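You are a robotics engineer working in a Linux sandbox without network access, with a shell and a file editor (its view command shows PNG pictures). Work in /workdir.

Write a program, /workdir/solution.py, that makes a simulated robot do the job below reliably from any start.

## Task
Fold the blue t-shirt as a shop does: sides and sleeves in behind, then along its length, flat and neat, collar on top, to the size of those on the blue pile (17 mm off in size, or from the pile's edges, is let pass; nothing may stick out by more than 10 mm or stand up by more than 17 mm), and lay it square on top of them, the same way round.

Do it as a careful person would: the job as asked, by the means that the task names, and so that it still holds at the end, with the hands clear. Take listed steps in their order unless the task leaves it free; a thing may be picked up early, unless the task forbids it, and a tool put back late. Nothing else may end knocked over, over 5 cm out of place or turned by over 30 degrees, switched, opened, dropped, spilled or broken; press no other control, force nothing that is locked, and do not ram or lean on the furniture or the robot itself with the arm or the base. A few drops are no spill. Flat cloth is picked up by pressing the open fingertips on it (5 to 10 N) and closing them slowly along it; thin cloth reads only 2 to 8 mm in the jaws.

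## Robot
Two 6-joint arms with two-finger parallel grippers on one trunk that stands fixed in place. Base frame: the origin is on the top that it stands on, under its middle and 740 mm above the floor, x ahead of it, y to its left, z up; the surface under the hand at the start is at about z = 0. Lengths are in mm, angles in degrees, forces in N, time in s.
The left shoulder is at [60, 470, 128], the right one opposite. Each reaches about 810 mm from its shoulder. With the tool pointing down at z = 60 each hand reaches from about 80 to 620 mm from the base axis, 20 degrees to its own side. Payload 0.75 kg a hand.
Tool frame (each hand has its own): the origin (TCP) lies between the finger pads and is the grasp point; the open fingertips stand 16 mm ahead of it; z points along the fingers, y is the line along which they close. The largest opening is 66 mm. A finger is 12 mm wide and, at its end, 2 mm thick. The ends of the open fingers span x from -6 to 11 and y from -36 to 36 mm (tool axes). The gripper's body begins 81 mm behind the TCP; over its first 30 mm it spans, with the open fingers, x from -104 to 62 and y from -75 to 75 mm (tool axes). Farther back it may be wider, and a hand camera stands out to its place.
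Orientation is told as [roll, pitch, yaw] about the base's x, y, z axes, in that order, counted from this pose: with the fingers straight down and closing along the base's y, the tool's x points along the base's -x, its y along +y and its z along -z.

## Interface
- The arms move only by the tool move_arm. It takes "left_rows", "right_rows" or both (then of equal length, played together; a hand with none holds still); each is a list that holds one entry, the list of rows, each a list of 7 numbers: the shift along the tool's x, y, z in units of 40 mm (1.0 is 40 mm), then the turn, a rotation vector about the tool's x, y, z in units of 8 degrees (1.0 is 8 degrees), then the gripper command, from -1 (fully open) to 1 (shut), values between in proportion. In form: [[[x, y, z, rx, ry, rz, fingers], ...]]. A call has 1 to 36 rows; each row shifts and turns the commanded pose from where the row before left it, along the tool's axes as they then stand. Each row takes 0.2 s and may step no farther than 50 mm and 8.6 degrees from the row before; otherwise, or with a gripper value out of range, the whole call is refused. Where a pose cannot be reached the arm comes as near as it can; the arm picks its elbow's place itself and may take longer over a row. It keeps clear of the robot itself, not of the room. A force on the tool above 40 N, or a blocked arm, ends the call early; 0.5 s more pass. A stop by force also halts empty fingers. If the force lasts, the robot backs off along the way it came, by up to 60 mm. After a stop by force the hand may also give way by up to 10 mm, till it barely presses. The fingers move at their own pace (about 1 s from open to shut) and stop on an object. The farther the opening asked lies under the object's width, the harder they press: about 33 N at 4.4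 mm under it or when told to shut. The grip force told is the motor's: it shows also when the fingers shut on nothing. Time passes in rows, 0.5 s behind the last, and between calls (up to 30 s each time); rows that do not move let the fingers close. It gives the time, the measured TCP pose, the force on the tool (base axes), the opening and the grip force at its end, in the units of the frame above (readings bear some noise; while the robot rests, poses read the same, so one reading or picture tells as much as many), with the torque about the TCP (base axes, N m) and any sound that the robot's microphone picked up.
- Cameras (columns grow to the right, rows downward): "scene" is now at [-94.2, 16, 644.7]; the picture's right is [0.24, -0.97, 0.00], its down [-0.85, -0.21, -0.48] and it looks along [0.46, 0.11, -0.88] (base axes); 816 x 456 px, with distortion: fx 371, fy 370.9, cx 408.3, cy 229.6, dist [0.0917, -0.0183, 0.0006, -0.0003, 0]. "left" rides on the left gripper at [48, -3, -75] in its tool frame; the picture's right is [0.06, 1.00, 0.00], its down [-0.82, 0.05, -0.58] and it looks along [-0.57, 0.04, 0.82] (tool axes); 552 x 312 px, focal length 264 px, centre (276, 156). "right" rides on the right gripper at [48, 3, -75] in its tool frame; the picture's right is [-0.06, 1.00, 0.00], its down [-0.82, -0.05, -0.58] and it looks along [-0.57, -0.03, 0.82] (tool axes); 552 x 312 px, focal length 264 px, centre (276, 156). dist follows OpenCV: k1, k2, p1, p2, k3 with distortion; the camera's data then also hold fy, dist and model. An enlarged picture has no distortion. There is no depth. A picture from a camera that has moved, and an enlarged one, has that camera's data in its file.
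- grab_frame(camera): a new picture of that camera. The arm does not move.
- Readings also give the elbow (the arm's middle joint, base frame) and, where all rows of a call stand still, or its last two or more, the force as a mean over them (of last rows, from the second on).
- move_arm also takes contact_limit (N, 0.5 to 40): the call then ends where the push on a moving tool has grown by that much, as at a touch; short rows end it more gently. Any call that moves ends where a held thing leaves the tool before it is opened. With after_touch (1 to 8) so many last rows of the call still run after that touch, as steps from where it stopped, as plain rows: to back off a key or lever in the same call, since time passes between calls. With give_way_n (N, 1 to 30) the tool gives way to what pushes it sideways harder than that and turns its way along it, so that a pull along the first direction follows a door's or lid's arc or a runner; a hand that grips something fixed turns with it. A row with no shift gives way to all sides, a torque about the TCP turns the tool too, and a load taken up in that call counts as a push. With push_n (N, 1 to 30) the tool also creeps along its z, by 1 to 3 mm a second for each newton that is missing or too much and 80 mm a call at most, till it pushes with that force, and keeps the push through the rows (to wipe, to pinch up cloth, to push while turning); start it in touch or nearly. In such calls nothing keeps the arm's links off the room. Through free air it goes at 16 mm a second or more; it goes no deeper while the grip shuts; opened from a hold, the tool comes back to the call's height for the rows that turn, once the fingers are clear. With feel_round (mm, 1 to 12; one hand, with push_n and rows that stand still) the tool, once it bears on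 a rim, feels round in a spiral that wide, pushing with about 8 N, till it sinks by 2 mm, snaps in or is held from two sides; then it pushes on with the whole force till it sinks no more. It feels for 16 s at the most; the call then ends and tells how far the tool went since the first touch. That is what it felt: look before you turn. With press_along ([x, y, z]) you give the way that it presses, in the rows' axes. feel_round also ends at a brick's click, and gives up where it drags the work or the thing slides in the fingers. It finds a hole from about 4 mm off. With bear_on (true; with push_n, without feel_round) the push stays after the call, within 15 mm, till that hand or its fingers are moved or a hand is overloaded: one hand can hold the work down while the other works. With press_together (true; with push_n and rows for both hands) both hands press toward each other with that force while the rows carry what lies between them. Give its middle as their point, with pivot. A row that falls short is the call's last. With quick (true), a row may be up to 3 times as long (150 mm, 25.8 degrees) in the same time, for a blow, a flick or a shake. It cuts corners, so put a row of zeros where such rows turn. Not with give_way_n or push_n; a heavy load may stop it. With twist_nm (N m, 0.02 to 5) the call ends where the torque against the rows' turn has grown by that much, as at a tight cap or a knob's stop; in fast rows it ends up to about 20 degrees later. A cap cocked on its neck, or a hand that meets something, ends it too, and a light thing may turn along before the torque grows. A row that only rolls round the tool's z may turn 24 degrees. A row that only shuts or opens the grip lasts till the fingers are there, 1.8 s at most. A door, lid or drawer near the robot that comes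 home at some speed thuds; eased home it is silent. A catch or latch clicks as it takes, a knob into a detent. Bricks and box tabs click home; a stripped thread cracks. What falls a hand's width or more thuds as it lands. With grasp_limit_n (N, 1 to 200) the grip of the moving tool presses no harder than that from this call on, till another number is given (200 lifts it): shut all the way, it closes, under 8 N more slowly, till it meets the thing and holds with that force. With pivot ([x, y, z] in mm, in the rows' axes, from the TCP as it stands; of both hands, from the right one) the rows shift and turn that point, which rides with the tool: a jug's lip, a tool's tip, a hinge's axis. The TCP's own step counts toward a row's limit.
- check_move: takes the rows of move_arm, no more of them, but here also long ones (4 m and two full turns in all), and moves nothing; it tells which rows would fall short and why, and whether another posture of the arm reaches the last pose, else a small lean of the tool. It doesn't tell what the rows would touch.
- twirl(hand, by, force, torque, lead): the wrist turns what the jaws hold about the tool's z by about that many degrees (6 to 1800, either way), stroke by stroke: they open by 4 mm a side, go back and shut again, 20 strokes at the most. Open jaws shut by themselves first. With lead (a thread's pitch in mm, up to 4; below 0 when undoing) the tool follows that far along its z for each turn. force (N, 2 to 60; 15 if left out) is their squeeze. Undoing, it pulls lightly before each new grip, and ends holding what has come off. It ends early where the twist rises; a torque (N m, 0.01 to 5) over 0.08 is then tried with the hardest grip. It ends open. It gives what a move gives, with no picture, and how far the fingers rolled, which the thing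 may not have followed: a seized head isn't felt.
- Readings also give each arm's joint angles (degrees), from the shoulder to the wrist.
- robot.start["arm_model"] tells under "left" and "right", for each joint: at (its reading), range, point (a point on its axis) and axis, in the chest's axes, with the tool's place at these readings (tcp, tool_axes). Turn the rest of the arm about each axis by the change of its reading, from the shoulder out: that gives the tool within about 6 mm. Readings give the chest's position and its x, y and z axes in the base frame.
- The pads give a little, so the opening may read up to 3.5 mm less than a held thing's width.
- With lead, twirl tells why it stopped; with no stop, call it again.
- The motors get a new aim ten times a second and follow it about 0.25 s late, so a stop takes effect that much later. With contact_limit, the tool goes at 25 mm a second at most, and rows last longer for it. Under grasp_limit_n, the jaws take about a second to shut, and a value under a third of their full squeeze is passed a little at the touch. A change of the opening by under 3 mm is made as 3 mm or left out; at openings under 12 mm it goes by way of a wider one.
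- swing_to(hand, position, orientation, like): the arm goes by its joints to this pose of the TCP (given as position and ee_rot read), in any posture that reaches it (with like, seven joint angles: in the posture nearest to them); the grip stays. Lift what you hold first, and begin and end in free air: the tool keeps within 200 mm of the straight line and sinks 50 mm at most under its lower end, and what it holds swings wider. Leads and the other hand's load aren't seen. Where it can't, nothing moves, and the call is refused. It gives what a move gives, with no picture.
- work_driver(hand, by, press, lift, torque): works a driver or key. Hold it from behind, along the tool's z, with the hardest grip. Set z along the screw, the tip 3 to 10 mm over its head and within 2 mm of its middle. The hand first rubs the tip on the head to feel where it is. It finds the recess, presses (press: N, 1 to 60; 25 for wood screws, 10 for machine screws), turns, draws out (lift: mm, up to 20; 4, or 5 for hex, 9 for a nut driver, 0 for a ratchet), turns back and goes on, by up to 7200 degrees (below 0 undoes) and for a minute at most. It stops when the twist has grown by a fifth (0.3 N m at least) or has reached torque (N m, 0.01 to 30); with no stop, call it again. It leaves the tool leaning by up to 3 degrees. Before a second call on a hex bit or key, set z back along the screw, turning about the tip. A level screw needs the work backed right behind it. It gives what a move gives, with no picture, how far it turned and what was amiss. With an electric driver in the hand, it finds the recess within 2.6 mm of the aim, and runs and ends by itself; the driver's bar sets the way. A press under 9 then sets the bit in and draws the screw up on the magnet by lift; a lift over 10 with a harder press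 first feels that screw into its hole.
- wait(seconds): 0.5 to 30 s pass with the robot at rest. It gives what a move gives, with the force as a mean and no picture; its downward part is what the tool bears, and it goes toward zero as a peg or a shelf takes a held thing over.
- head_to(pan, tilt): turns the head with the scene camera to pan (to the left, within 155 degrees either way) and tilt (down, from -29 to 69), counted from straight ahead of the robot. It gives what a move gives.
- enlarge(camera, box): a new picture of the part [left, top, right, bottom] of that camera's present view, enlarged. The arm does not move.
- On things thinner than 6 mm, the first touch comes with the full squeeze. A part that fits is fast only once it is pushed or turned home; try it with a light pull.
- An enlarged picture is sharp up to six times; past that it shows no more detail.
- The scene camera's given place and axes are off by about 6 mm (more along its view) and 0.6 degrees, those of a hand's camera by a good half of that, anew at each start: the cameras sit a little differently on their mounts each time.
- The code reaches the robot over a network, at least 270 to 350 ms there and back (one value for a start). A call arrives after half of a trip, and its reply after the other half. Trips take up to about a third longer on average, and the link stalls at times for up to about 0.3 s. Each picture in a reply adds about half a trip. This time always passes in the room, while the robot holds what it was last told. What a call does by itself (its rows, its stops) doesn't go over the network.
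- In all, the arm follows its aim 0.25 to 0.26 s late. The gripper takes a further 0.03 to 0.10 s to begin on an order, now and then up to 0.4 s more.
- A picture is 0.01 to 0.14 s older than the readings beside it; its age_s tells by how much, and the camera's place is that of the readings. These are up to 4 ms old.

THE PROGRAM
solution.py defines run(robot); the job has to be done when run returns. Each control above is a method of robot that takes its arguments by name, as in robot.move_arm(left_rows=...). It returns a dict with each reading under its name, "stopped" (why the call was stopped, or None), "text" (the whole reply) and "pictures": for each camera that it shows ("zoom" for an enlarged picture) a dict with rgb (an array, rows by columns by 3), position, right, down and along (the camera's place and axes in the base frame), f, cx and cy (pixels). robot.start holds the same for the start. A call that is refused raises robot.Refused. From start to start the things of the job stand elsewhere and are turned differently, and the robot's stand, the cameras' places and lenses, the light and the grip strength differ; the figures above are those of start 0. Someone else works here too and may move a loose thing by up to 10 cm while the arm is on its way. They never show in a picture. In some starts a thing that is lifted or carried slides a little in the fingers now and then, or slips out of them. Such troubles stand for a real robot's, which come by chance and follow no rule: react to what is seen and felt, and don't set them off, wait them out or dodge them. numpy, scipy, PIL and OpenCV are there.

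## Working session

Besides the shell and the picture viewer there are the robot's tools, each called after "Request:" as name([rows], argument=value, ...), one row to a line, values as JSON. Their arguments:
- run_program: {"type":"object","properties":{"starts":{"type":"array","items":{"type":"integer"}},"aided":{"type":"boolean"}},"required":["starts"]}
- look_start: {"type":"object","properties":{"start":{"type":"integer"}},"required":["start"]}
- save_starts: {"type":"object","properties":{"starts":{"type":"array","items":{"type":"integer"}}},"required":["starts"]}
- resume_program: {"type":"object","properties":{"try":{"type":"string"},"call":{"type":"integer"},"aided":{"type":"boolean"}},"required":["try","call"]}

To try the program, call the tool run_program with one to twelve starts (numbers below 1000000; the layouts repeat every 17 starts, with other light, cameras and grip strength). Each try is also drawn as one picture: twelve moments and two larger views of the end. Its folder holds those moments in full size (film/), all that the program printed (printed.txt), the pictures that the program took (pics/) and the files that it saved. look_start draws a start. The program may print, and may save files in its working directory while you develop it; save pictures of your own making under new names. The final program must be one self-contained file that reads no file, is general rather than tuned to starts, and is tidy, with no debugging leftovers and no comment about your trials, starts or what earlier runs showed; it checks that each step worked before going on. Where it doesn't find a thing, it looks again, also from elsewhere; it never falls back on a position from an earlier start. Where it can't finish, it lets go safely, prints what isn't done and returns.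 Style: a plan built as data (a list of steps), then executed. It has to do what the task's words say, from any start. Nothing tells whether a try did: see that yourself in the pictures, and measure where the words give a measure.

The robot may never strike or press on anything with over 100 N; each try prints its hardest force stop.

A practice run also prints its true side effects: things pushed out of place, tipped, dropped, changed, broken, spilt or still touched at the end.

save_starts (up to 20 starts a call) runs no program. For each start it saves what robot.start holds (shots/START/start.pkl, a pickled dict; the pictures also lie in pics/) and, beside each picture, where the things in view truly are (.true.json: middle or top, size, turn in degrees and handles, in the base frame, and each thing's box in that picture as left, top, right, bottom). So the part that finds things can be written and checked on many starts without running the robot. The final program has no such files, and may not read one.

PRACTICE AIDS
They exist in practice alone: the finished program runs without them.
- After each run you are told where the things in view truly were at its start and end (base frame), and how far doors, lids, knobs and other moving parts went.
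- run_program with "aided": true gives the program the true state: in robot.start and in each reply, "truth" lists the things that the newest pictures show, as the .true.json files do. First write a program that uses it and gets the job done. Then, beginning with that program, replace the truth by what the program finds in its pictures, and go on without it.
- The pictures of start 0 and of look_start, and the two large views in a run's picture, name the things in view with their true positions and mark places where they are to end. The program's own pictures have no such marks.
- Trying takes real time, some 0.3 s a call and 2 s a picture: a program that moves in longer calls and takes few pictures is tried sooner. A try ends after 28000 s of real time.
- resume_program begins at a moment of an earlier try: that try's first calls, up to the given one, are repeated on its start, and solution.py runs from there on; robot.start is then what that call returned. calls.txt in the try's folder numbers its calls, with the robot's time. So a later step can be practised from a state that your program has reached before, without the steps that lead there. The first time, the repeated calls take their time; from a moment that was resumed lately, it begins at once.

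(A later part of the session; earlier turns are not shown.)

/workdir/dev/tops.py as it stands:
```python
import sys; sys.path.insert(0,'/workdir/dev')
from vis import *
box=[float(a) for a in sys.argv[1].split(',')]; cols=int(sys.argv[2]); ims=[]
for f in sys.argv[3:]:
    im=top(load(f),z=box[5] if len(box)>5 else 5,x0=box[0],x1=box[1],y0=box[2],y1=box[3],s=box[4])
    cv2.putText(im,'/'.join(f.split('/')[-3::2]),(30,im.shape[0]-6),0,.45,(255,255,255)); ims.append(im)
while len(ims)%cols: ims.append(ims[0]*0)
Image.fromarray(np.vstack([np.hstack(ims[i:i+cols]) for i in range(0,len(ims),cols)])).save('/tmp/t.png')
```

Request:
run_program(starts=[1,2,4,6,7,8,9,10], aided=true)

```text
start 1: the program ran to its end; ended at 132 s after 86 calls; force stops 0; side effects: none; picture: runs/007_start1/film.png
truly, at the start (base frame, mm): blue t-shirt middle [291.0, 87.0, 2.0], its own corners (two of the hem, then the upper outer ends) [[37.0, 216.0, 2.0], [87.0, -113.0, 2.0], [443.0, -145.0, 3.0], [366.0, 354.0, 3.0]], the middle of its top edge [492.0, 118.0, 2.0], 100% lying open; folded blue t-shirt middle [253.0, -287.0, 31.0], turned -92.0 degrees; folded blue t-shirt middle [263.0, -297.0, 10.0], turned -94.0 degrees
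truly, at the end (base frame, mm): blue t-shirt middle [210.0, -204.0, 42.0], its own corners (two of the hem, then the upper outer ends) [[196.0, -171.0, 54.0], [340.0, -357.0, 48.0], [197.0, -203.0, 51.0], [257.0, -113.0, 15.0]], the middle of its top edge [118.0, -118.0, 26.0], 31% lying open; folded blue t-shirt middle [253.0, -287.0, 31.0], turned -92.0 degrees; folded blue t-shirt middle [263.0, -297.0, 10.0], turned -94.0 degrees
variant 1 {'y': 10, 'peel': (520, 405, 500), 'sway': 0}
strip: o=[135.0, 112.0] yaw=-1.0 L=443 w0=192 w1=173 out=4 skew=-24 print=[281.1, -0.4]
packet: o=[342.5, 107.2] yaw=-12.5 L=202 w0=216 w1=169 out=9 skew=-48 print=[51.0, -12.7]
time 131.9 real 971

start 2: the program ran to its end; ended at 129 s after 88 calls; force stops 0; side effects: none; picture: runs/007_start2/film.png
truly, at the start (base frame, mm): blue t-shirt middle [279.0, 216.0, 2.0], its own corners (two of the hem, then the upper outer ends) [[16.0, 328.0, 2.0], [90.0, 3.0, 2.0], [446.0, -5.0, 3.0], [335.0, 488.0, 3.0]], the middle of its top edge [477.0, 261.0, 2.0], 100% lying open; folded blue t-shirt middle [182.0, -240.0, 31.0], turned -83.0 degrees; folded blue t-shirt middle [196.0, -242.0, 10.0], turned -86.0 degrees
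truly, at the end (base frame, mm): blue t-shirt middle [127.0, -182.0, 47.0], its own corners (two of the hem, then the upper outer ends) [[132.0, -204.0, 59.0], [263.0, -301.0, 53.0], [130.0, -156.0, 18.0], [102.0, -117.0, 13.0]], the middle of its top edge [134.0, -59.0, 2.0], 26% lying open; folded blue t-shirt middle [182.0, -240.0, 31.0], turned -83.0 degrees; folded blue t-shirt middle [196.0, -242.0, 10.0], turned -86.0 degrees
variant 2 {'y': 10, 'peel': (520, 405, 500), 'sway': 25}
strip: o=[141.2, 107.1] yaw=-2.1 L=444 w0=199 w1=166 out=4 skew=-27 print=[281.3, 5.5]
packet: o=[334.4, 104.5] yaw=-9.9 L=220 w0=247 w1=176 out=14 skew=4 print=[37.9, 18.5]
time 128.3 real 960

start 4: the program ran to its end; ended at 149 s after 92 calls; force stops 1, the hardest at 47 N; side effects: none; picture: runs/007_start4/film.png
truly, at the start (base frame, mm): blue t-shirt middle [276.0, 220.0, 2.0], its own corners (two of the hem, then the upper outer ends) [[2.0, 301.0, 2.0], [112.0, -14.0, 2.0], [467.0, 20.0, 3.0], [301.0, 496.0, 3.0]], the middle of its top edge [467.0, 287.0, 2.0], 100% lying open; folded blue t-shirt middle [192.0, -231.0, 31.0], turned -89.0 degrees; folded blue t-shirt middle [203.0, -239.0, 10.0], turned -92.0 degrees
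truly, at the end (base frame, mm): blue t-shirt middle [375.0, 85.0, 6.0], its own corners (two of the hem, then the upper outer ends) [[145.0, 158.0, 2.0], [176.0, 49.0, 1.0], [509.0, 119.0, 5.0], [439.0, 6.0, 1.0]], the middle of its top edge [574.0, 77.0, 2.0], 54% lying open; folded blue t-shirt middle [192.0, -231.0, 31.0], turned -89.0 degrees; folded blue t-shirt middle [203.0, -239.0, 10.0], turned -92.0 degrees
variant 4 {'y': 10, 'peel': (580, 320, 470), 'sway': 0}
strip: o=[138.0, 118.5] yaw=-3.4 L=446 w0=200 w1=175 out=4 skew=-23 print=[282.0, 7.1]
packet: o=[178.0, 127.0] yaw=-6.0 L=407 w0=198 w1=174 out=4 skew=-19 print=[252.6, 8.3]
time 148.1 real 772

start 6: the program ran to its end; ended at 139 s after 90 calls; force stops 0; side effects: none; picture: runs/007_start6/film.png
truly, at the start (base frame, mm): blue t-shirt middle [293.0, 178.0, 2.0], its own corners (two of the hem, then the upper outer ends) [[46.0, 321.0, 2.0], [79.0, -11.0, 2.0], [431.0, -62.0, 2.0], [383.0, 440.0, 3.0]], the middle of its top edge [495.0, 197.0, 2.0], 100% lying open; folded blue t-shirt middle [214.0, -211.0, 31.0], turned -106.0 degrees; folded blue t-shirt middle [221.0, -222.0, 10.0], turned -108.0 degrees
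truly, at the end (base frame, mm): blue t-shirt middle [170.0, -115.0, 52.0], its own corners (two of the hem, then the upper outer ends) [[99.0, -59.0, 2.0], [167.0, -42.0, 4.0], [166.0, -109.0, 56.0], [144.0, -112.0, 58.0]], the middle of its top edge [251.0, -164.0, 54.0], 20% lying open; folded blue t-shirt middle [209.0, -210.0, 31.0], turned -107.0 degrees; folded blue t-shirt middle [218.0, -221.0, 10.0], turned -109.0 degrees
variant 6 {'y': 10, 'peel': (580, 320, 470), 'sway': 25}
strip: o=[138.9, 113.0] yaw=-3.0 L=442 w0=175 w1=183 out=3 skew=-21 print=[280.3, 2.8]
packet: o=[203.3, -4.4] yaw=5.5 L=268 w0=185 w1=92 out=7 skew=40 print=[129.5, 19.5]
time 138.1 real 1043

start 7: the program ran to its end; ended at 138 s after 88 calls; force stops 1, the hardest at 44 N; side effects: none; picture: runs/007_start7/film.png
truly, at the start (base frame, mm): blue t-shirt middle [289.0, 208.0, 2.0], its own corners (two of the hem, then the upper outer ends) [[24.0, 313.0, 2.0], [105.0, -10.0, 2.0], [462.0, -9.0, 3.0], [339.0, 480.0, 3.0]], the middle of its top edge [486.0, 257.0, 2.0], 100% lying open; folded blue t-shirt middle [250.0, -201.0, 31.0], turned -82.0 degrees; folded blue t-shirt middle [264.0, -202.0, 10.0], turned -85.0 degrees
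truly, at the end (base frame, mm): blue t-shirt middle [308.0, 175.0, 23.0], its own corners (two of the hem, then the upper outer ends) [[376.0, 96.0, 2.0], [349.0, 100.0, 5.0], [335.0, 179.0, 55.0], [223.0, 264.0, 1.0]], the middle of its top edge [440.0, 177.0, 7.0], 26% lying open
variant 7 {'y': 20, 'peel': (580, 320, 470), 'sway': 25}
strip: o=[140.1, 64.7] yaw=-4.1 L=447 w0=136 w1=150 out=11 skew=-2 print=[290.1, 37.9]
packet: o=[226.1, 165.0] yaw=1.4 L=219 w0=248 w1=122 out=4 skew=-40 print=[87.1, -13.9]
time 137.7 real 769

start 8: the program ran to its end; ended at 131 s after 87 calls; force stops 0; side effects: none; picture: runs/007_start8/film.png
truly, at the start (base frame, mm): blue t-shirt middle [306.0, 121.0, 2.0], its own corners (two of the hem, then the upper outer ends) [[73.0, 286.0, 2.0], [76.0, -47.0, 2.0], [423.0, -130.0, 3.0], [419.0, 374.0, 3.0]], the middle of its top edge [509.0, 123.0, 2.0], 100% lying open; folded blue t-shirt middle [169.0, -247.0, 31.0], turned -92.0 degrees; folded blue t-shirt middle [180.0, -257.0, 10.0], turned -94.0 degrees
truly, at the end (base frame, mm): blue t-shirt middle [195.0, -157.0, 32.0], its own corners (two of the hem, then the upper outer ends) [[74.0, -152.0, 12.0], [106.0, -279.0, 53.0], [270.0, -126.0, 26.0], [348.0, -62.0, 1.0]], the middle of its top edge [209.0, 6.0, 3.0], 40% lying open; folded blue t-shirt middle [169.0, -247.0, 31.0], turned -92.0 degrees; folded blue t-shirt middle [180.0, -257.0, 10.0], turned -94.0 degrees
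variant 8 {'y': 20, 'peel': (595, 270, 430), 'sway': 25}
strip: o=[131.4, 203.9] yaw=-51.3 L=318 w0=210 w1=159 out=21 skew=-19 print=[178.7, -3.1]
packet: o=[294.0, 60.3] yaw=-15.5 L=199 w0=195 w1=228 out=17 skew=12 print=[43.4, -3.2]
time 130.4 real 936

start 9: the program ran to its end; ended at 134 s after 91 calls; force stops 0; side effects: none; picture: runs/007_start9/film.png
truly, at the start (base frame, mm): blue t-shirt middle [286.0, 111.0, 2.0], its own corners (two of the hem, then the upper outer ends) [[18.0, 209.0, 2.0], [107.0, -112.0, 2.0], [464.0, -102.0, 3.0], [329.0, 384.0, 3.0]], the middle of its top edge [481.0, 165.0, 2.0], 100% lying open; folded blue t-shirt middle [201.0, -236.0, 31.0], turned -113.0 degrees; folded blue t-shirt middle [206.0, -242.0, 10.0], turned -115.0 degrees
truly, at the end (base frame, mm): blue t-shirt middle [279.0, 208.0, 23.0], its own corners (two of the hem, then the upper outer ends) [[318.0, 283.0, 8.0], [271.0, 229.0, 1.0], [330.0, 260.0, 23.0], [301.0, 279.0, 42.0]], the middle of its top edge [362.0, 227.0, 2.0], 21% lying open; folded blue t-shirt middle [201.0, -236.0, 31.0], turned -113.0 degrees; folded blue t-shirt middle [206.0, -242.0, 10.0], turned -115.0 degrees
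variant 9 {'y': 20, 'peel': (595, 270, 430), 'sway': 0}
strip: o=[138.5, 98.3] yaw=-0.6 L=448 w0=183 w1=199 out=4 skew=-13 print=[279.1, 2.0]
packet: o=[192.0, 98.1] yaw=35.8 L=213 w0=139 w1=157 out=25 skew=88 print=[92.2, -25.4]
time 133.8 real 1049

start 10: the program ran to its end; ended at 140 s after 90 calls; force stops 0; side effects: none; picture: runs/007_start10/film.png
truly, at the start (base frame, mm): blue t-shirt middle [284.0, 219.0, 2.0], its own corners (two of the hem, then the upper outer ends) [[12.0, 307.0, 2.0], [114.0, -10.0, 2.0], [470.0, 14.0, 3.0], [316.0, 494.0, 3.0]], the middle of its top edge [477.0, 281.0, 2.0], 100% lying open; folded blue t-shirt middle [212.0, -159.0, 31.0], turned -76.0 degrees; folded blue t-shirt middle [226.0, -158.0, 10.0], turned -79.0 degrees
truly, at the end (base frame, mm): blue t-shirt middle [290.0, 36.0, 20.0], its own corners (two of the hem, then the upper outer ends) [[226.0, 148.0, 5.0], [232.0, 53.0, 1.0], [316.0, -151.0, 47.0], [348.0, 142.0, 13.0]], the middle of its top edge [387.0, 34.0, 18.0], 39% lying open; folded blue t-shirt middle [212.0, -159.0, 31.0], turned -76.0 degrees; folded blue t-shirt middle [226.0, -158.0, 10.0], turned -79.0 degrees
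variant 10 {'y': 20, 'peel': (595, 270, 430), 'sway': 25}
strip: o=[136.1, 105.0] yaw=-0.6 L=440 w0=197 w1=193 out=5 skew=-7 print=[278.7, -0.1]
packet: o=[205.4, 112.0] yaw=-7.2 L=233 w0=233 w1=204 out=23 skew=-12 print=[83.2, -3.8]
time 139.2 real 1002
```

View /workdir/runs/007_start1/film.png

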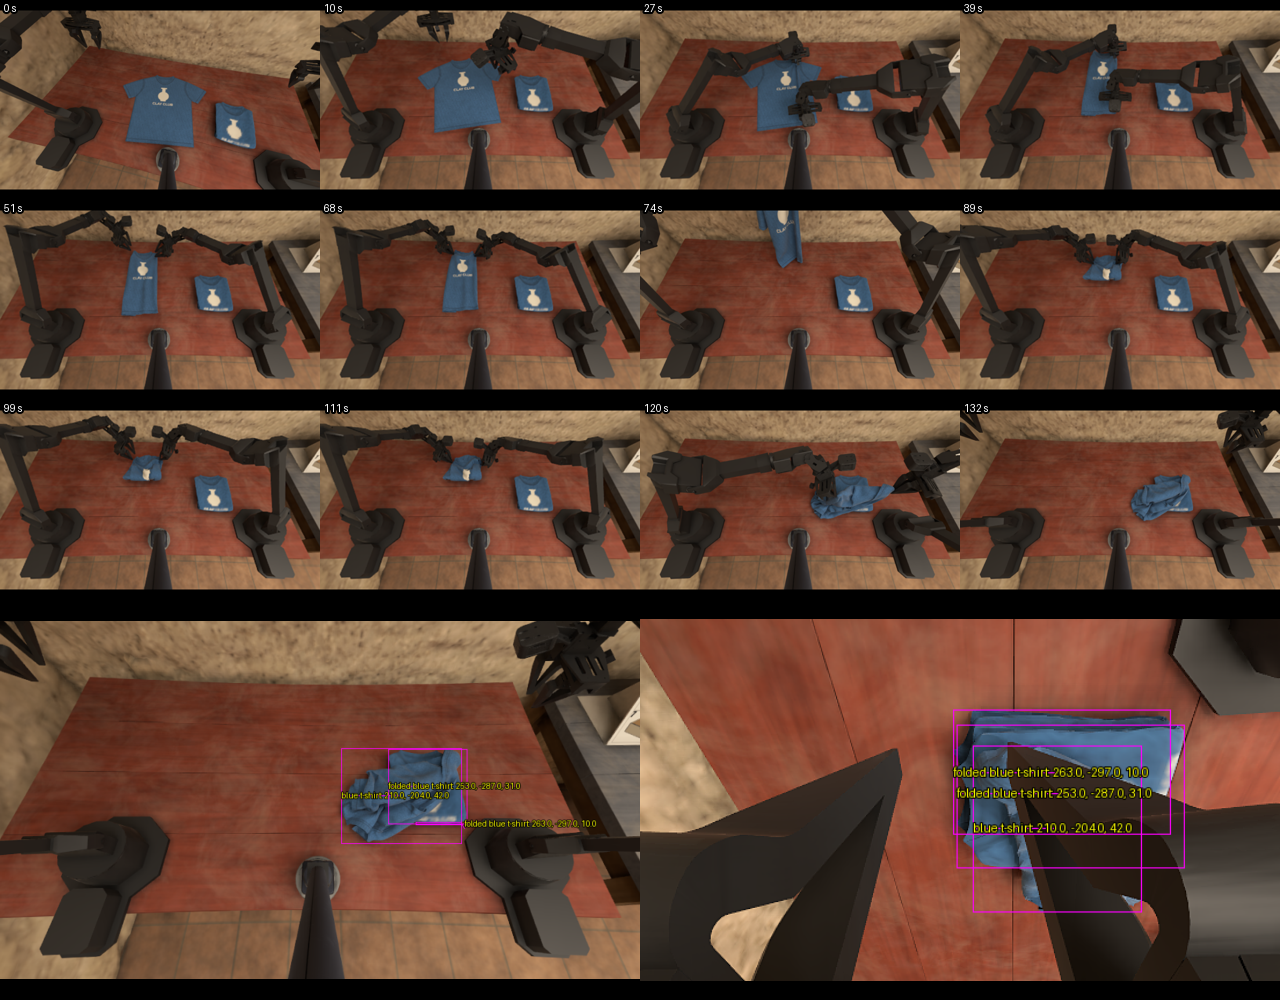

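```bash
cd /workdir; ls runs/007_start1/pics | grep png | tr '\n' ' '; cut -c1-190 runs/007_start1/log.txt
```

```text
000_left.png 000_right.png 000_scene.png 003_scene.png 004_zoom.png 005_zoom.png 010_left.png 011_right.png 014_left.png 015_right.png 017_left.png 018_right.png 021_left.png 022_right.png 033_zoom.png 037_left.png 038_right.png 040_left.png 041_right.png 049_left.png 050_right.png 053_left.png 054_right.png 058_scene.png 060_scene.png 062_zoom.png 068_zoom.png 072_left.png 073_right.png 076_left.png 077_right.png 084_left.png 085_right.png 088_left.png 089_right.png 092_scene.png 094_scene.png 096_zoom.png 102_zoom.png park n=13 t=4.8 real=4
   l aim=[340.0, 440.0, 220.0] lag=[2.1, 1.1, -1.4] F=[9.8, 0.5, 4.1] w=66.0 gf=0.1 r=[-0.2, 0.1, -89.6] q=[6, -14, 0, 104, 0, 90, -84]
   r aim=[340.0, -440.0, 220.0] lag=[3.9, 0.1, -0.7] F=[7.6, 0.5, 1.8] w=66.0 gf=0.0 r=[-0.3, 0.2, 89.4] q=[6, -14, 0, 104, 0, 90, -83]
shirt [68.6, 58.8, 0.0] 8.536763761217571 1.5371812711773427 1.1645058022860357 fix [-3.3, -9.0, -2.6, -0.6, 0.3, -0.1]
pile [254.2, -283.4, 0.0] -1.5765656628500153 221.55486351412145 177.63297119546195 [58.5, 1.6]
turn n=14 t=10.3 real=14
   l aim=[459.2, 178.1, 170.0] lag=[-0.4, 1.7, -2.2] F=[-11.9, 9.9, -5.0] w=36.0 gf=0.0 r=[0.7, -0.2, 8.4] q=[36, 28, 0, 58, 0, 94, 45]
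   r aim=[260.0, -80.0, 190.0] lag=[1.3, -1.9, -3.9] F=[-4.8, -9.1, -4.3] w=36.0 gf=0.1 r=[-0.1, 1.2, 120.1] q=[63, 16, 0, 74, -1, 91, -57]
over n=11 t=13.3 real=18
   l aim=[482.2, 24.8, 52.0] lag=[1.3, 1.7, -4.5] F=[-13.0, 16.0, -1.4] w=36.0 gf=0.0 r=[1.2, -20.9, 8.0] q=[53, 53, 0, 39, -19, 79, 63]
   r aim=[98.1, -29.8, 52.0] lag=[6.0, -3.3, -3.9] F=[0.4, 1.4, 3.6] w=36.0 gf=0.0 r=[0.9, -19.9, -171.9] q=[76, 27, 0, 86, 18, 76, -119]
hover n=1 t=14.2 real=19
   l aim=[482.2, 24.8, 32.0] lag=[3.0, 0.3, 1.7] F=[2.4, -2.9, 4.6] w=36.0 gf=0.0 r=[0.5, -21.3, 8.3] q=[53, 53, 0, 41, -19, 76, 64]
   r aim=[98.1, -29.8, 32.0] lag=[5.5, -4.3, -4.3] F=[0.6, 1.0, 4.1] w=36.0 gf=0.0 r=[0.8, -20.0, -171.9] q=[76, 28, 0, 88, 19, 73, -120]
   seen left [6.5, 9.7, -0.6, -1.8, 2.7, 0.8] err [0.0, 0.0, 0.0]
   seen right [5.7, 4.8, -3.5, 1.1, -1.3, -0.0] err [0.0, 0.0, 0.0]
hover n=2 t=16.4 real=22
   l aim=[482.2, 24.8, 18.0] lag=[-0.5, 0.3, -0.5] F=[1.2, -3.5, 3.5] w=36.0 gf=0.1 r=[0.0, -21.2, 8.5] q=[54, 54, 0, 43, -20, 74, 66]
   r aim=[98.1, -29.8, 18.0] lag=[0.7, 1.3, 0.8] F=[0.6, 2.3, 3.5] w=36.0 gf=0.1 r=[0.1, -20.8, -171.2] q=[76, 29, 0, 89, 20, 71, -121]
   seen left [-1.0, -3.0, -1.3, -1.6, 0.9, 1.6] err [6.5, 9.7, 0.0]
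   seen right [1.9, 1.3, -1.9, 1.1, -1.1, 0.0] err [5.7, 4.8, 0.0]
press n=3 t=18.7 real=31
   l aim=[482.2, 24.8, -1.0] lag=[-0.7, -4.0, 7.1] F=[7.2, -12.1, 12.8] w=36.2 gf=0.4 r=[-0.4, -21.8, 8.0] q=[54, 54, 0, 45, -20, 71, 67]
   r aim=[98.1, -29.8, -1.0] lag=[0.3, 3.3, 6.0] F=[2.6, 6.1, 13.2] w=36.2 gf=1.1 r=[-0.4, -21.1, -171.7] q=[76, 30, 0, 90, 21, 69, -121]
   at contact left [4.7, -5.1, 0.1, -1.4, 1.4, 1.5] off [-0.7, -4.0, -1.1] err [5.4, 6.7, -5.2]
   at contact right [-2.4, -2.7, 0.0, 0.9, -1.2, 0.2] off [0.3, 3.3, -1.1] err [7.7, 6.1, -4.1]
close n=4 t=26.6 real=129
   l aim=[482.2, 24.8, -6.8] lag=[1.9, -3.0, 7.5] F=[-7.4, 9.4, 8.1] w=2.9 gf=30.9 r=[-0.8, -21.7, 8.6] q=[54, 54, 0, 45, -20, 71, 67]
   r aim=[98.1, -29.8, -5.7] lag=[0.2, 3.6, 6.5] F=[1.1, 2.1, 11.3] w=6.7 gf=3.4 r=[-0.5, -21.1, -171.9] q=[76, 30, 0, 91, 21, 68, -121]
held {'left': [402.7, -98.8], 'right': [16.8, -88.8]}
raise n=3 t=29.4 real=164
   l aim=[478.5, 49.5, 43.2] lag=[-3.2, 1.2, -19.1] F=[11.5, -17.2, -2.1] w=2.9 gf=30.9 r=[1.2, -20.2, 8.1] q=[53, 47, 0, 54, -19, 71, 66]
   r aim=[94.4, -5.1, 44.3] lag=[-0.4, -3.9, -14.4] F=[1.4, 4.3, -4.0] w=3.1 gf=31.2 r=[-1.2, -23.1, -172.4] q=[76, 30, 0, 85, 23, 74, -119]
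hang n=16 t=33.4 real=203
   l aim=[538.7, 20.0, 370.0] lag=[-2.0, -0.9, -7.2] F=[-11.2, 13.1, -8.5] w=2.9 gf=31.0 r=[-33.1, -54.0, 11.8] q=[51, 31, 0, 36, -24, 58, 47]
   r aim=[156.8, 20.0, 370.0] lag=[3.7, 4.5, -14.3] F=[1.3, -0.7, -6.4] w=2.9 gf=30.8 r=[-27.6, -18.2, 178.1] q=[69, 19, 0, 41, 24, 97, -97]
lay1 n=9 t=36.0 real=230
   l aim=[538.7, 200.0, 180.0] lag=[-2.2, 1.4, -2.3] F=[2.5, -2.3, 3.1] w=2.9 gf=31.0 r=[-0.4, -21.2, 0.3] q=[35, 25, 0, 64, -12, 74, 37]
   r aim=[156.8, 200.0, 180.0] lag=[-2.5, 0.7, -3.8] F=[-0.9, -1.4, 2.3] w=2.9 gf=30.9 r=[-41.0, -23.5, -179.1] q=[74, 43, 0, 43, 34, 61, -106]
lay2 n=11 t=39.0 real=266
   l aim=[538.7, 18.0, 8.0] lag=[-2.6, 5.4, -3.6] F=[-7.0, 10.7, 2.8] w=2.9 gf=31.3 r=[-4.4, -24.4, -0.1] q=[49, 56, 0, 41, -17, 64, 53]
   r aim=[156.8, 18.0, 8.0] lag=[-2.6, 4.2, 0.6] F=[0.9, 3.8, 2.3] w=2.9 gf=31.2 r=[-0.5, -21.5, 179.7] q=[71, 38, 0, 74, 21, 76, -115]
open n=1 t=40.7 real=287
   l aim=[538.7, 18.0, 8.2] lag=[-1.2, 1.0, -3.5] F=[-14.5, 15.9, 1.9] w=22.1 gf=0.0 r=[-5.0, -24.7, 0.2] q=[49, 57, 0, 40, -17, 64, 53]
   r aim=[156.8, 18.0, 8.2] lag=[-3.1, 1.5, -0.6] F=[-2.0, -5.1, 2.0] w=21.8 gf=0.0 r=[0.0, -21.7, 179.8] q=[71, 38, 0, 74, 21, 76, -116]
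up n=3 t=42.1 real=302
   l aim=[538.7, 18.0, 58.2] lag=[-5.6, 3.5, -28.3] F=[1.2, -2.6, -6.2] w=22.1 gf=0.1 r=[-5.3, -23.4, -0.3] q=[49, 55, 0, 39, -15, 67, 51]
   r aim=[156.8, 18.0, 58.2] lag=[-5.0, -3.2, -16.3] F=[-0.2, 0.6, -6.8] w=21.8 gf=0.0 r=[2.0, -22.4, 179.3] q=[71, 36, 0, 71, 21, 83, -113]
park n=15 t=46.0 real=306
   l aim=[340.0, 440.0, 220.0] lag=[2.1, -1.3, -6.3] F=[7.9, -2.5, 2.7] w=22.1 gf=0.1 r=[-0.3, -0.4, -89.8] q=[8, -15, 0, 105, 0, 90, -82]
   r aim=[340.0, -440.0, 220.0] lag=[-5.0, 4.3, -7.1] F=[-5.7, 0.3, -5.9] w=21.8 gf=0.1 r=[1.4, -0.6, 90.0] q=[6, -16, 0, 106, 1, 91, -85]
strip: o=[135.0, 112.0] yaw=-1.0 L=443 w0=192 w1=173 out=4 skew=-24 print=[281.1, -0.4]
over n=13 t=50.0 real=312
   l aim=[549.0, 175.6, 58.0] lag=[-0.6, 3.3, 0.3] F=[1.9, -0.8, 3.6] w=37.9 gf=0.0 r=[0.1, -27.1, -90.6] q=[22, 38, 0, 66, 27, 68, -77]
   r aim=[533.0, 33.8, 58.0] lag=[-8.5, -3.0, -9.1] F=[-12.7, -10.7, 2.1] w=37.9 gf=0.0 r=[1.8, -47.5, 87.6] q=[36, 52, 0, 50, 46, 55, -72]
hover n=1 t=51.0 real=313
   l aim=[549.0, 175.6, 38.0] lag=[0.5, 1.6, 1.8] F=[2.1, 0.1, 3.6] w=37.9 gf=0.1 r=[0.0, -27.1, -90.4] q=[23, 40, 0, 67, 28, 65, -78]
   r aim=[533.0, 33.8, 38.0] lag=[-5.6, -1.2, -5.9] F=[-1.7, -0.8, 4.1] w=37.9 gf=0.1 r=[1.1, -47.8, 88.2] q=[36, 54, 0, 50, 48, 54, -74]
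   seen left [7.4, 0.2, 6.1, -3.1, 3.4, -6.0] err [5.4, 6.7, -5.2]
   seen right [-2.9, 5.1, -2.0, -3.5, -0.4, 1.6] err [7.7, 6.1, -4.1]
hover n=1 t=52.9 real=320
   l aim=[549.0, 175.6, 24.0] lag=[-1.2, -0.7, -2.5] F=[2.8, -0.6, 4.0] w=37.9 gf=0.1 r=[0.0, -27.1, -91.5] q=[23, 40, 0, 70, 28, 62, -80]
   r aim=[533.0, 33.8, 24.0] lag=[-1.8, 0.3, -3.6] F=[-15.2, -9.9, 1.3] w=37.9 gf=0.1 r=[1.1, -47.7, 88.0] q=[36, 56, 0, 49, 48, 54, -75]
   seen left [-0.9, 0.8, 5.4, -2.8, 4.0, -4.0] err [12.8, 7.0, -5.2]
   seen right [-0.9, -0.5, -0.4, -2.3, -1.7, 0.2] err [4.7, 11.2, -4.1]
press n=3 t=55.2 real=342
   l aim=[549.0, 175.6, 5.0] lag=[-0.4, -0.1, -0.0] F=[-1.5, 0.6, 3.5] w=37.9 gf=0.0 r=[-0.4, -26.9, -90.7] q=[23, 41, 0, 70, 29, 61, -80]
   r aim=[533.0, 33.8, 5.0] lag=[-0.7, 1.9, 3.0] F=[-12.7, -9.9, 3.6] w=37.9 gf=0.5 r=[-0.1, -48.2, 89.5] q=[36, 58, 0, 48, 49, 53, -77]
press n=1 t=56.2 real=351
   l aim=[549.0, 175.6, -1.0] lag=[1.1, -0.5, 0.4] F=[2.9, -0.8, 5.2] w=37.9 gf=0.0 r=[-0.2, -27.0, -90.7] q=[23, 42, 0, 71, 29, 60, -81]
   r aim=[533.0, 33.8, -0.1] lag=[1.1, 4.3, 7.4] F=[-13.0, -9.9, 7.1] w=37.9 gf=0.9 r=[0.0, -48.8, 89.1] q=[36, 58, 0, 47, 50, 52, -77]
press n=1 t=57.2 real=362
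   l aim=[549.0, 175.6, -5.6] lag=[1.3, -0.8, 1.7] F=[2.3, -1.7, 4.6] w=37.9 gf=0.0 r=[-0.1, -27.1, -90.8] q=[23, 42, 0, 71, 29, 60, -81]
   r aim=[533.0, 33.8, -2.6] lag=[1.9, 5.0, 9.8] F=[-13.6, -9.5, 7.8] w=37.9 gf=0.7 r=[0.0, -49.0, 89.1] q=[36, 59, 0, 47, 50, 52, -77]
press n=1 t=58.2 real=371
   l aim=[549.0, 175.6, -10.8] lag=[1.2, -1.4, 4.3] F=[2.3, -0.2, 6.9] w=38.2 gf=0.1 r=[0.0, -27.3, -90.6] q=[23, 42, 0, 71, 30, 59, -81]
   r aim=[533.0, 33.8, -5.1] lag=[2.5, 5.5, 12.3] F=[-9.0, -8.0, 8.4] w=37.9 gf=0.9 r=[-0.3, -49.2, 89.2] q=[36, 59, 0, 47, 50, 52, -78]
press n=1 t=59.3 real=381
   l aim=[549.0, 175.6, -14.0] lag=[1.6, -1.9, 7.4] F=[2.0, -0.1, 8.8] w=38.2 gf=0.7 r=[0.1, -27.5, -90.5] q=[23, 42, 0, 71, 30, 59, -81]
   r aim=[533.0, 33.8, -5.1] lag=[2.5, 5.5, 12.1] F=[-8.7, -5.6, 7.9] w=38.2 gf=0.5 r=[-0.3, -49.2, 89.2] q=[36, 59, 0, 47, 50, 52, -78]
press n=1 t=60.3 real=390
   l aim=[549.0, 175.6, -16.5] lag=[2.2, -2.4, 9.8] F=[-0.4, 1.6, 11.4] w=38.4 gf=0.7 r=[0.1, -27.8, -90.3] q=[23, 42, 0, 71, 30, 59, -82]
   r aim=[533.0, 33.8, -7.6] lag=[2.8, 5.9, 14.6] F=[-6.4, -6.2, 9.9] w=38.2 gf=0.3 r=[-0.4, -49.4, 89.3] q=[36, 59, 0, 47, 50, 52, -78]
   at contact left [-4.5, -1.8, -1.5, 3.3, -12.2, -6.7] off [2.2, -2.4, -5.6] err [12.0, 7.8, 3.9]
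   at contact right [-7.7, 10.5, -0.1, -2.9, 0.6, -0.8] off [2.8, 5.9, -5.6] err [3.9, 10.7, -8.7]
close n=4 t=68.3 real=504
   l aim=[549.0, 175.6, -8.0] lag=[2.2, -6.2, 10.6] F=[-1.3, 0.6, 12.7] w=1.4 gf=31.2 r=[0.5, -28.2, -90.8] q=[23, 42, 0, 71, 30, 58, -82]
   r aim=[533.0, 33.8, -12.8] lag=[3.0, 8.1, 15.4] F=[-8.6, -6.0, 7.9] w=8.2 gf=9.7 r=[-1.1, -49.6, 89.9] q=[36, 59, 0, 47, 50, 52, -78]
held {'left': [415.2, 68.3], 'right': [402.1, -65.4]}
raise n=3 t=70.6 real=536
   l aim=[549.0, 175.6, 37.0] lag=[-6.5, 0.1, -21.9] F=[-1.3, -0.4, -5.9] w=1.2 gf=31.0 r=[-2.5, -26.4, -90.0] q=[23, 41, 0, 70, 28, 63, -79]
   r aim=[533.0, 33.8, 32.2] lag=[-1.9, -0.5, -22.7] F=[1.0, 0.9, -5.9] w=7.2 gf=6.6 r=[2.0, -47.1, 87.7] q=[36, 58, 0, 47, 47, 55, -74]
lift n=13 t=74.1 real=566
   l aim=[526.6, 161.8, 405.0] lag=[6.5, -0.5, -16.4] F=[13.7, -6.7, 9.5] w=1.2 gf=31.0 r=[26.2, -41.0, -93.1] q=[26, 18, 0, 45, 22, 75, -54]
   r aim=[513.4, 31.1, 405.0] lag=[7.6, -0.3, -24.7] F=[1.0, 1.4, -4.7] w=7.0 gf=6.1 r=[-43.6, -61.4, 108.5] q=[41, 28, 0, 43, 28, 44, -48]
down n=11 t=77.6 real=594
   l aim=[306.6, 161.8, 185.6] lag=[0.7, 0.4, -6.9] F=[7.9, -6.8, 2.7] w=1.2 gf=30.9 r=[-0.4, -26.3, -89.5] q=[43, -6, 0, 108, 22, 61, -54]
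   r aim=[293.4, 31.1, 185.6] lag=[2.1, 1.6, 3.9] F=[0.9, 0.5, 3.2] w=7.0 gf=5.8 r=[-1.4, -28.0, 90.8] q=[60, 19, 0, 72, 14, 65, -34]
over n=9 t=80.6 real=619
   l aim=[472.6, 161.8, 38.0] lag=[-3.0, 2.4, -5.1] F=[-8.2, 4.0, 1.1] w=1.2 gf=30.6 r=[-0.6, -26.6, -89.8] q=[28, 28, 0, 91, 30, 52, -78]
   r aim=[459.4, 31.1, 38.0] lag=[3.6, -3.3, 0.7] F=[-12.7, -12.4, -1.5] w=7.0 gf=5.6 r=[-0.6, -27.1, 90.1] q=[44, 47, 0, 52, 21, 62, -52]
set n=2 t=82.3 real=635
   l aim=[474.6, 161.8, 16.0] lag=[0.4, -0.5, 1.0] F=[2.0, -0.8, 3.8] w=1.2 gf=30.7 r=[0.2, -27.1, -90.2] q=[28, 30, 0, 91, 31, 50, -80]
   r aim=[461.4, 31.1, 16.0] lag=[5.1, 0.6, 6.7] F=[2.6, 1.3, 4.7] w=7.0 gf=6.0 r=[-1.0, -27.5, 90.5] q=[44, 49, 0, 52, 22, 60, -54]
open n=1 t=88.5 real=700
   l aim=[474.6, 161.8, 16.2] lag=[-0.3, 0.0, -1.3] F=[-0.6, 0.4, 1.9] w=26.2 gf=0.1 r=[0.0, -27.0, -90.0] q=[28, 30, 0, 91, 31, 50, -80]
   r aim=[461.4, 31.1, 16.2] lag=[3.9, 0.1, 2.2] F=[-3.7, -3.5, 1.6] w=25.9 gf=0.1 r=[-0.9, -27.4, 90.4] q=[44, 49, 0, 53, 22, 60, -54]
up n=3 t=89.9 real=713
   l aim=[474.6, 161.8, 66.2] lag=[-6.1, 2.2, -16.9] F=[-0.3, -0.7, -6.7] w=26.2 gf=0.0 r=[-1.8, -26.2, -89.4] q=[28, 27, 0, 89, 29, 56, -76]
   r aim=[461.4, 31.1, 66.2] lag=[1.8, -1.7, -21.1] F=[2.3, 0.9, -5.4] w=25.9 gf=0.1 r=[0.9, -25.8, 89.5] q=[44, 49, 0, 47, 20, 67, -50]
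park n=13 t=93.3 real=718
   l aim=[340.0, 440.0, 220.0] lag=[0.8, -2.2, -2.8] F=[7.6, -1.1, 2.2] w=26.2 gf=0.0 r=[-0.1, -0.5, -89.8] q=[8, -16, 0, 107, 0, 89, -82]
   r aim=[340.0, -440.0, 220.0] lag=[4.2, 1.9, -9.2] F=[7.3, -0.3, 3.0] w=25.9 gf=0.0 r=[-0.2, -1.4, 90.1] q=[3, -15, 0, 105, 1, 90, -87]
packet: o=[342.5, 107.2] yaw=-12.5 L=202 w0=216 w1=169 out=9 skew=-48 print=[51.0, -12.7]
over n=12 t=97.1 real=723
   l aim=[485.3, 155.4, 66.0] lag=[2.2, 1.6, -0.7] F=[2.6, -0.8, 4.2] w=46.3 gf=0.0 r=[0.1, -26.9, -102.4] q=[27, 32, 0, 78, 28, 66, -86]
   r aim=[472.6, -0.1, 66.0] lag=[2.8, 1.5, 4.2] F=[3.1, 2.2, 3.5] w=45.8 gf=0.1 r=[-0.8, -27.5, 77.9] q=[43, 39, 0, 61, 17, 58, -41]
hover n=1 t=98.2 real=724
   l aim=[485.3, 155.4, 46.0] lag=[3.1, 1.3, -0.5] F=[2.3, -1.4, 3.7] w=46.3 gf=0.1 r=[0.0, -26.9, -102.2] q=[27, 33, 0, 79, 29, 64, -87]
   r aim=[472.6, -0.1, 46.0] lag=[4.4, 2.7, 5.5] F=[1.0, 1.7, 3.5] w=45.8 gf=0.2 r=[-0.7, -27.6, 77.7] q=[43, 41, 0, 62, 18, 55, -42]
   seen left [-2.5, -12.8, -3.0, 3.3, -2.3, 4.4] err [12.0, 7.8, 3.9]
   seen right [-4.9, 3.8, -5.2, -3.8, -9.5, -2.9] err [3.9, 10.7, -8.7]
hover n=2 t=100.2 real=729
   l aim=[485.3, 155.4, 32.0] lag=[-2.2, -2.8, 1.0] F=[3.4, -1.5, 3.3] w=46.3 gf=0.0 r=[0.0, -26.9, -103.0] q=[26, 33, 0, 81, 30, 62, -90]
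   r aim=[472.6, -0.1, 32.0] lag=[-1.5, 1.0, -0.7] F=[-0.9, -0.1, 3.3] w=45.8 gf=0.0 r=[-0.1, -27.2, 77.9] q=[43, 41, 0, 64, 19, 53, -44]
   seen left [11.8, -6.4, -2.5, 1.3, -1.7, -2.7] err [9.5, -5.0, 3.9]
   seen right [7.0, 3.6, -4.7, -3.3, -5.1, -2.7] err [-1.1, 14.5, -8.7]
press n=4 t=102.8 real=739
   l aim=[485.3, 155.4, 13.0] lag=[-2.6, -0.2, -6.1] F=[6.4, -3.2, 0.0] w=46.3 gf=0.0 r=[-0.9, -27.2, -102.0] q=[26, 33, 0, 87, 32, 58, -93]
   r aim=[472.6, -0.1, 13.0] lag=[-1.2, -3.5, -6.3] F=[7.1, 5.6, 1.6] w=45.8 gf=0.1 r=[0.4, -26.4, 77.2] q=[43, 41, 0, 69, 20, 49, -45]
press n=1 t=103.8 real=747
   l aim=[485.3, 155.4, 7.0] lag=[-1.6, -0.3, -0.9] F=[4.3, -1.1, 2.5] w=46.3 gf=0.1 r=[-0.3, -27.3, -102.2] q=[26, 33, 0, 87, 32, 57, -94]
   r aim=[472.6, -0.1, 7.0] lag=[-0.4, -2.8, -1.2] F=[3.8, 2.6, 2.8] w=45.8 gf=0.0 r=[0.1, -26.8, 77.5] q=[43, 41, 0, 69, 20, 48, -46]
press n=1 t=104.8 real=756
   l aim=[485.3, 155.4, 1.0] lag=[-1.2, -0.9, 1.7] F=[2.3, -0.8, 4.0] w=46.3 gf=0.0 r=[-0.1, -27.3, -102.3] q=[26, 34, 0, 88, 32, 57, -94]
   r aim=[472.6, -0.1, 1.0] lag=[0.4, -1.9, 1.3] F=[2.7, 1.2, 4.5] w=45.8 gf=0.1 r=[-0.1, -27.0, 77.6] q=[43, 42, 0, 70, 20, 48, -46]
press n=1 t=105.8 real=765
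   l aim=[485.3, 155.4, -4.0] lag=[-1.1, -0.5, 5.9] F=[-1.3, 2.1, 11.2] w=45.4 gf=0.1 r=[0.0, -27.6, -102.3] q=[26, 34, 0, 88, 33, 56, -94]
   r aim=[472.6, -0.1, -3.6] lag=[0.7, -1.9, 1.2] F=[2.5, 1.6, 4.2] w=45.8 gf=0.1 r=[-0.1, -27.0, 77.6] q=[43, 42, 0, 70, 21, 47, -46]
press n=1 t=106.8 real=774
   l aim=[485.3, 155.4, -4.0] lag=[-1.1, -0.5, 5.8] F=[-3.4, 1.8, 12.1] w=45.4 gf=0.1 r=[0.0, -27.6, -102.4] q=[26, 34, 0, 88, 33, 56, -94]
   r aim=[472.6, -0.1, -8.5] lag=[0.3, -2.0, 3.6] F=[2.6, 1.2, 11.0] w=46.3 gf=1.3 r=[0.2, -27.3, 77.4] q=[42, 42, 0, 70, 21, 47, -47]
   at contact left [17.7, -13.9, -3.5, -3.5, -11.2, -5.8] off [-1.1, -0.5, -11.2] err [21.3, -11.4, 6.9]
   at contact right [-51.5, -0.1, -1.4, -2.2, -7.2, 2.3] off [0.3, -2.0, -11.2] err [6.0, 18.1, 1.0]
close n=4 t=110.7 real=817
   l aim=[485.3, 155.4, -1.6] lag=[5.6, 1.3, 6.1] F=[1.1, -0.4, 8.8] w=1.9 gf=31.3 r=[1.4, -27.9, -102.6] q=[25, 34, 0, 88, 33, 55, -95]
   r aim=[472.6, -0.1, 0.6] lag=[-5.9, 2.9, 3.9] F=[-9.8, -7.8, 6.4] w=3.8 gf=30.8 r=[0.5, -27.4, 77.7] q=[43, 42, 0, 70, 22, 47, -47]
held {'left': [128.0, 77.3], 'right': [151.0, -78.5]}
raise n=3 t=113.0 real=839
   l aim=[485.3, 155.4, 43.4] lag=[-5.2, 5.4, -17.4] F=[0.0, -1.2, -6.7] w=1.9 gf=31.0 r=[-2.1, -26.8, -101.5] q=[26, 32, 0, 86, 31, 61, -91]
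   r aim=[472.6, -0.1, 45.6] lag=[-5.5, -5.4, -23.2] F=[0.1, 1.2, -5.9] w=3.6 gf=31.0 r=[1.7, -25.0, 77.0] q=[43, 41, 0, 68, 19, 52, -44]
lift n=6 t=115.0 real=857
   l aim=[396.1, 173.0, 194.5] lag=[4.4, 0.3, -8.7] F=[10.0, -6.2, 0.7] w=1.9 gf=30.9 r=[-0.7, -27.0, -102.1] q=[29, 7, 0, 92, 27, 75, -79]
   r aim=[385.4, 18.9, 194.5] lag=[1.4, -1.7, -19.7] F=[1.0, 0.5, -6.0] w=3.6 gf=31.5 r=[1.2, -25.0, 77.1] q=[51, 26, 0, 64, 13, 68, -29]
carry n=16 t=119.5 real=892
   l aim=[133.8, -204.3, 189.5] lag=[27.4, 40.3, -3.5] F=[-3.1, 15.0, -2.3] w=1.9 gf=31.0 r=[-9.0, -35.9, -91.7] q=[77, 33, 0, 56, 20, 60, -23]
   r aim=[152.5, -357.6, 189.5] lag=[12.7, 21.3, -1.4] F=[3.9, 3.3, 3.2] w=3.6 gf=31.1 r=[5.8, -27.1, 87.2] q=[8, -48, 0, 137, 28, 92, -80]
   !! left hand out of reach, approached as far as the arm can: row 15 (row 15: the arm would meet the robot's body; short by 16.0 mm and 3.0 degrees)
lay n=8 t=122.6 real=918
   l aim=[263.2, -207.9, 72.0] lag=[36.5, 55.4, 13.5] F=[-0.8, 1.1, 3.1] w=1.9 gf=31.5 r=[12.3, -30.4, -93.9] q=[70, 40, 0, 61, 0, 46, -20]
   r aim=[281.9, -361.2, 72.0] lag=[11.4, 19.2, 3.7] F=[-7.2, -0.1, 0.5] w=3.6 gf=31.1 r=[-0.8, -27.2, 86.9] q=[3, -17, 0, 140, 33, 57, -102]
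set n=2 t=124.2 real=933
   l aim=[265.2, -207.9, 54.0] lag=[39.9, 57.5, 12.1] F=[-3.2, 11.1, 0.4] w=1.9 gf=30.9 r=[10.2, -30.4, -93.8] q=[69, 42, 0, 62, 4, 45, -24]
   r aim=[283.9, -361.2, 54.0] lag=[16.7, 19.1, 7.9] F=[1.4, -0.3, 3.6] w=3.6 gf=30.4 r=[-1.9, -27.2, 87.7] q=[3, -14, 0, 141, 34, 54, -105]
open n=1 t=126.5 real=950
   l aim=[265.2, -207.9, 54.2] lag=[39.6, 57.3, 11.5] F=[1.6, -3.8, 2.9] w=35.8 gf=0.1 r=[10.0, -30.4, -93.8] q=[69, 42, 0, 62, 4, 45, -24]
   r aim=[283.9, -361.2, 54.2] lag=[18.0, 18.6, 6.0] F=[1.3, -0.5, 4.6] w=35.8 gf=0.2 r=[-2.0, -27.0, 87.6] q=[3, -14, 0, 141, 34, 53, -105]
up n=3 t=127.9 real=961
   l aim=[265.2, -207.9, 104.2] lag=[36.0, 55.2, -11.4] F=[0.9, -1.3, -7.2] w=35.8 gf=0.0 r=[11.6, -31.2, -93.9] q=[70, 40, 0, 61, 2, 47, -22]
   r aim=[283.9, -361.2, 104.2] lag=[12.0, 18.6, 0.1] F=[1.2, 0.5, -6.7] w=35.8 gf=0.0 r=[-0.6, -27.0, 86.9] q=[3, -20, 0, 136, 30, 63, -98]
park n=16 t=131.9 real=969
   l aim=[340.0, 440.0, 220.0] lag=[-3.0, 36.8, 82.7] F=[-5.2, -0.6, -7.0] w=35.8 gf=0.1 r=[5.1, 5.4, -87.9] q=[1, -21, 0, 95, -6, 101, -89]
   r aim=[340.0, -440.0, 220.0] lag=[7.6, 16.4, 2.0] F=[-6.9, -0.2, -5.0] w=35.8 gf=0.1 r=[-0.9, -0.6, 88.2] q=[5, -15, 0, 104, 0, 90, -83]
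```

```bash
cd /workdir && cat > dev/pick.py <<'E'
"""pick.py run kind index starts... -> prints paths"""
import sys,glob
run,kind,idx=sys.argv[1:4]
for s in sys.argv[4:]:
    fs=sorted(glob.glob(f'/workdir/runs/{run}_start{s}/pics/*_{kind}.png'))
    for i in idx.split(','):
        if -len(fs)<=int(i)<len(fs): print(fs[int(i)])
E
python3 dev/tops.py 100,620,-40,260,1.0,5 4 $(python3 dev/pick.py 007 zoom 2 1 2 4 6 7 8 9 10); cp /tmp/t.png /tmp/a.png; python3 dev/tops.py 160,580,-70,280,1.0,10 4 $(python3 dev/pick.py 007 zoom 4 1 2 4 6 7 8 9 10); cp /tmp/t.png /tmp/b.png; for s in 1 2 4 6 7 8 9 10; do echo $s $(grep -A2 "^raise" runs/007_start$s/log.txt | grep -o " w=[0-9.]*" | tr -d '\n'); grep STOP runs/007_start$s/log.txt | cut -c1-150; done
```

```text
1 w=2.9 w=3.1 w=1.2 w=7.2 w=1.9 w=3.6
2 w=3.3 w=3.0 w=3.3 w=3.0 w=3.6 w=3.0
4 w=3.2 w=2.9 w=0.0 w=0.0 w=0.0 w=0.0
raise n=3 t=120.6 real=710 STOP stopped in row 3 (left hand): the held thing left the tool; the commanded pose is now the measured one
lay n=27 t=135.3 real=736 STOP stopped in row 27 (left hand): the force on the tool passed its limit at 47 N (the readings are from after the stop); t
6 w=3.8 w=3.0 w=0.0 w=5.7 w=3.2 w=0.0
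7 w=4.8 w=6.1 w=2.2 w=0.0 w=0.0 w=0.0
park n=14 t=98.4 real=680 STOP stopped in row 14 (right hand): the arm was blocked; the commanded pose is now the measured one
lay n=11 t=127.4 real=730 STOP stopped in row 9 (left hand): the force on the tool passed its limit at 44 N (the readings are from after the stop); th
8 w=0.0 w=3.3 w=0.0 w=2.2 w=0.0 w=4.3
9 w=3.5 w=3.2 w=2.5 w=0.0 w=5.2 w=3.0
10 w=3.1 w=3.1 w=2.2 w=2.2 w=3.6 w=2.8
```

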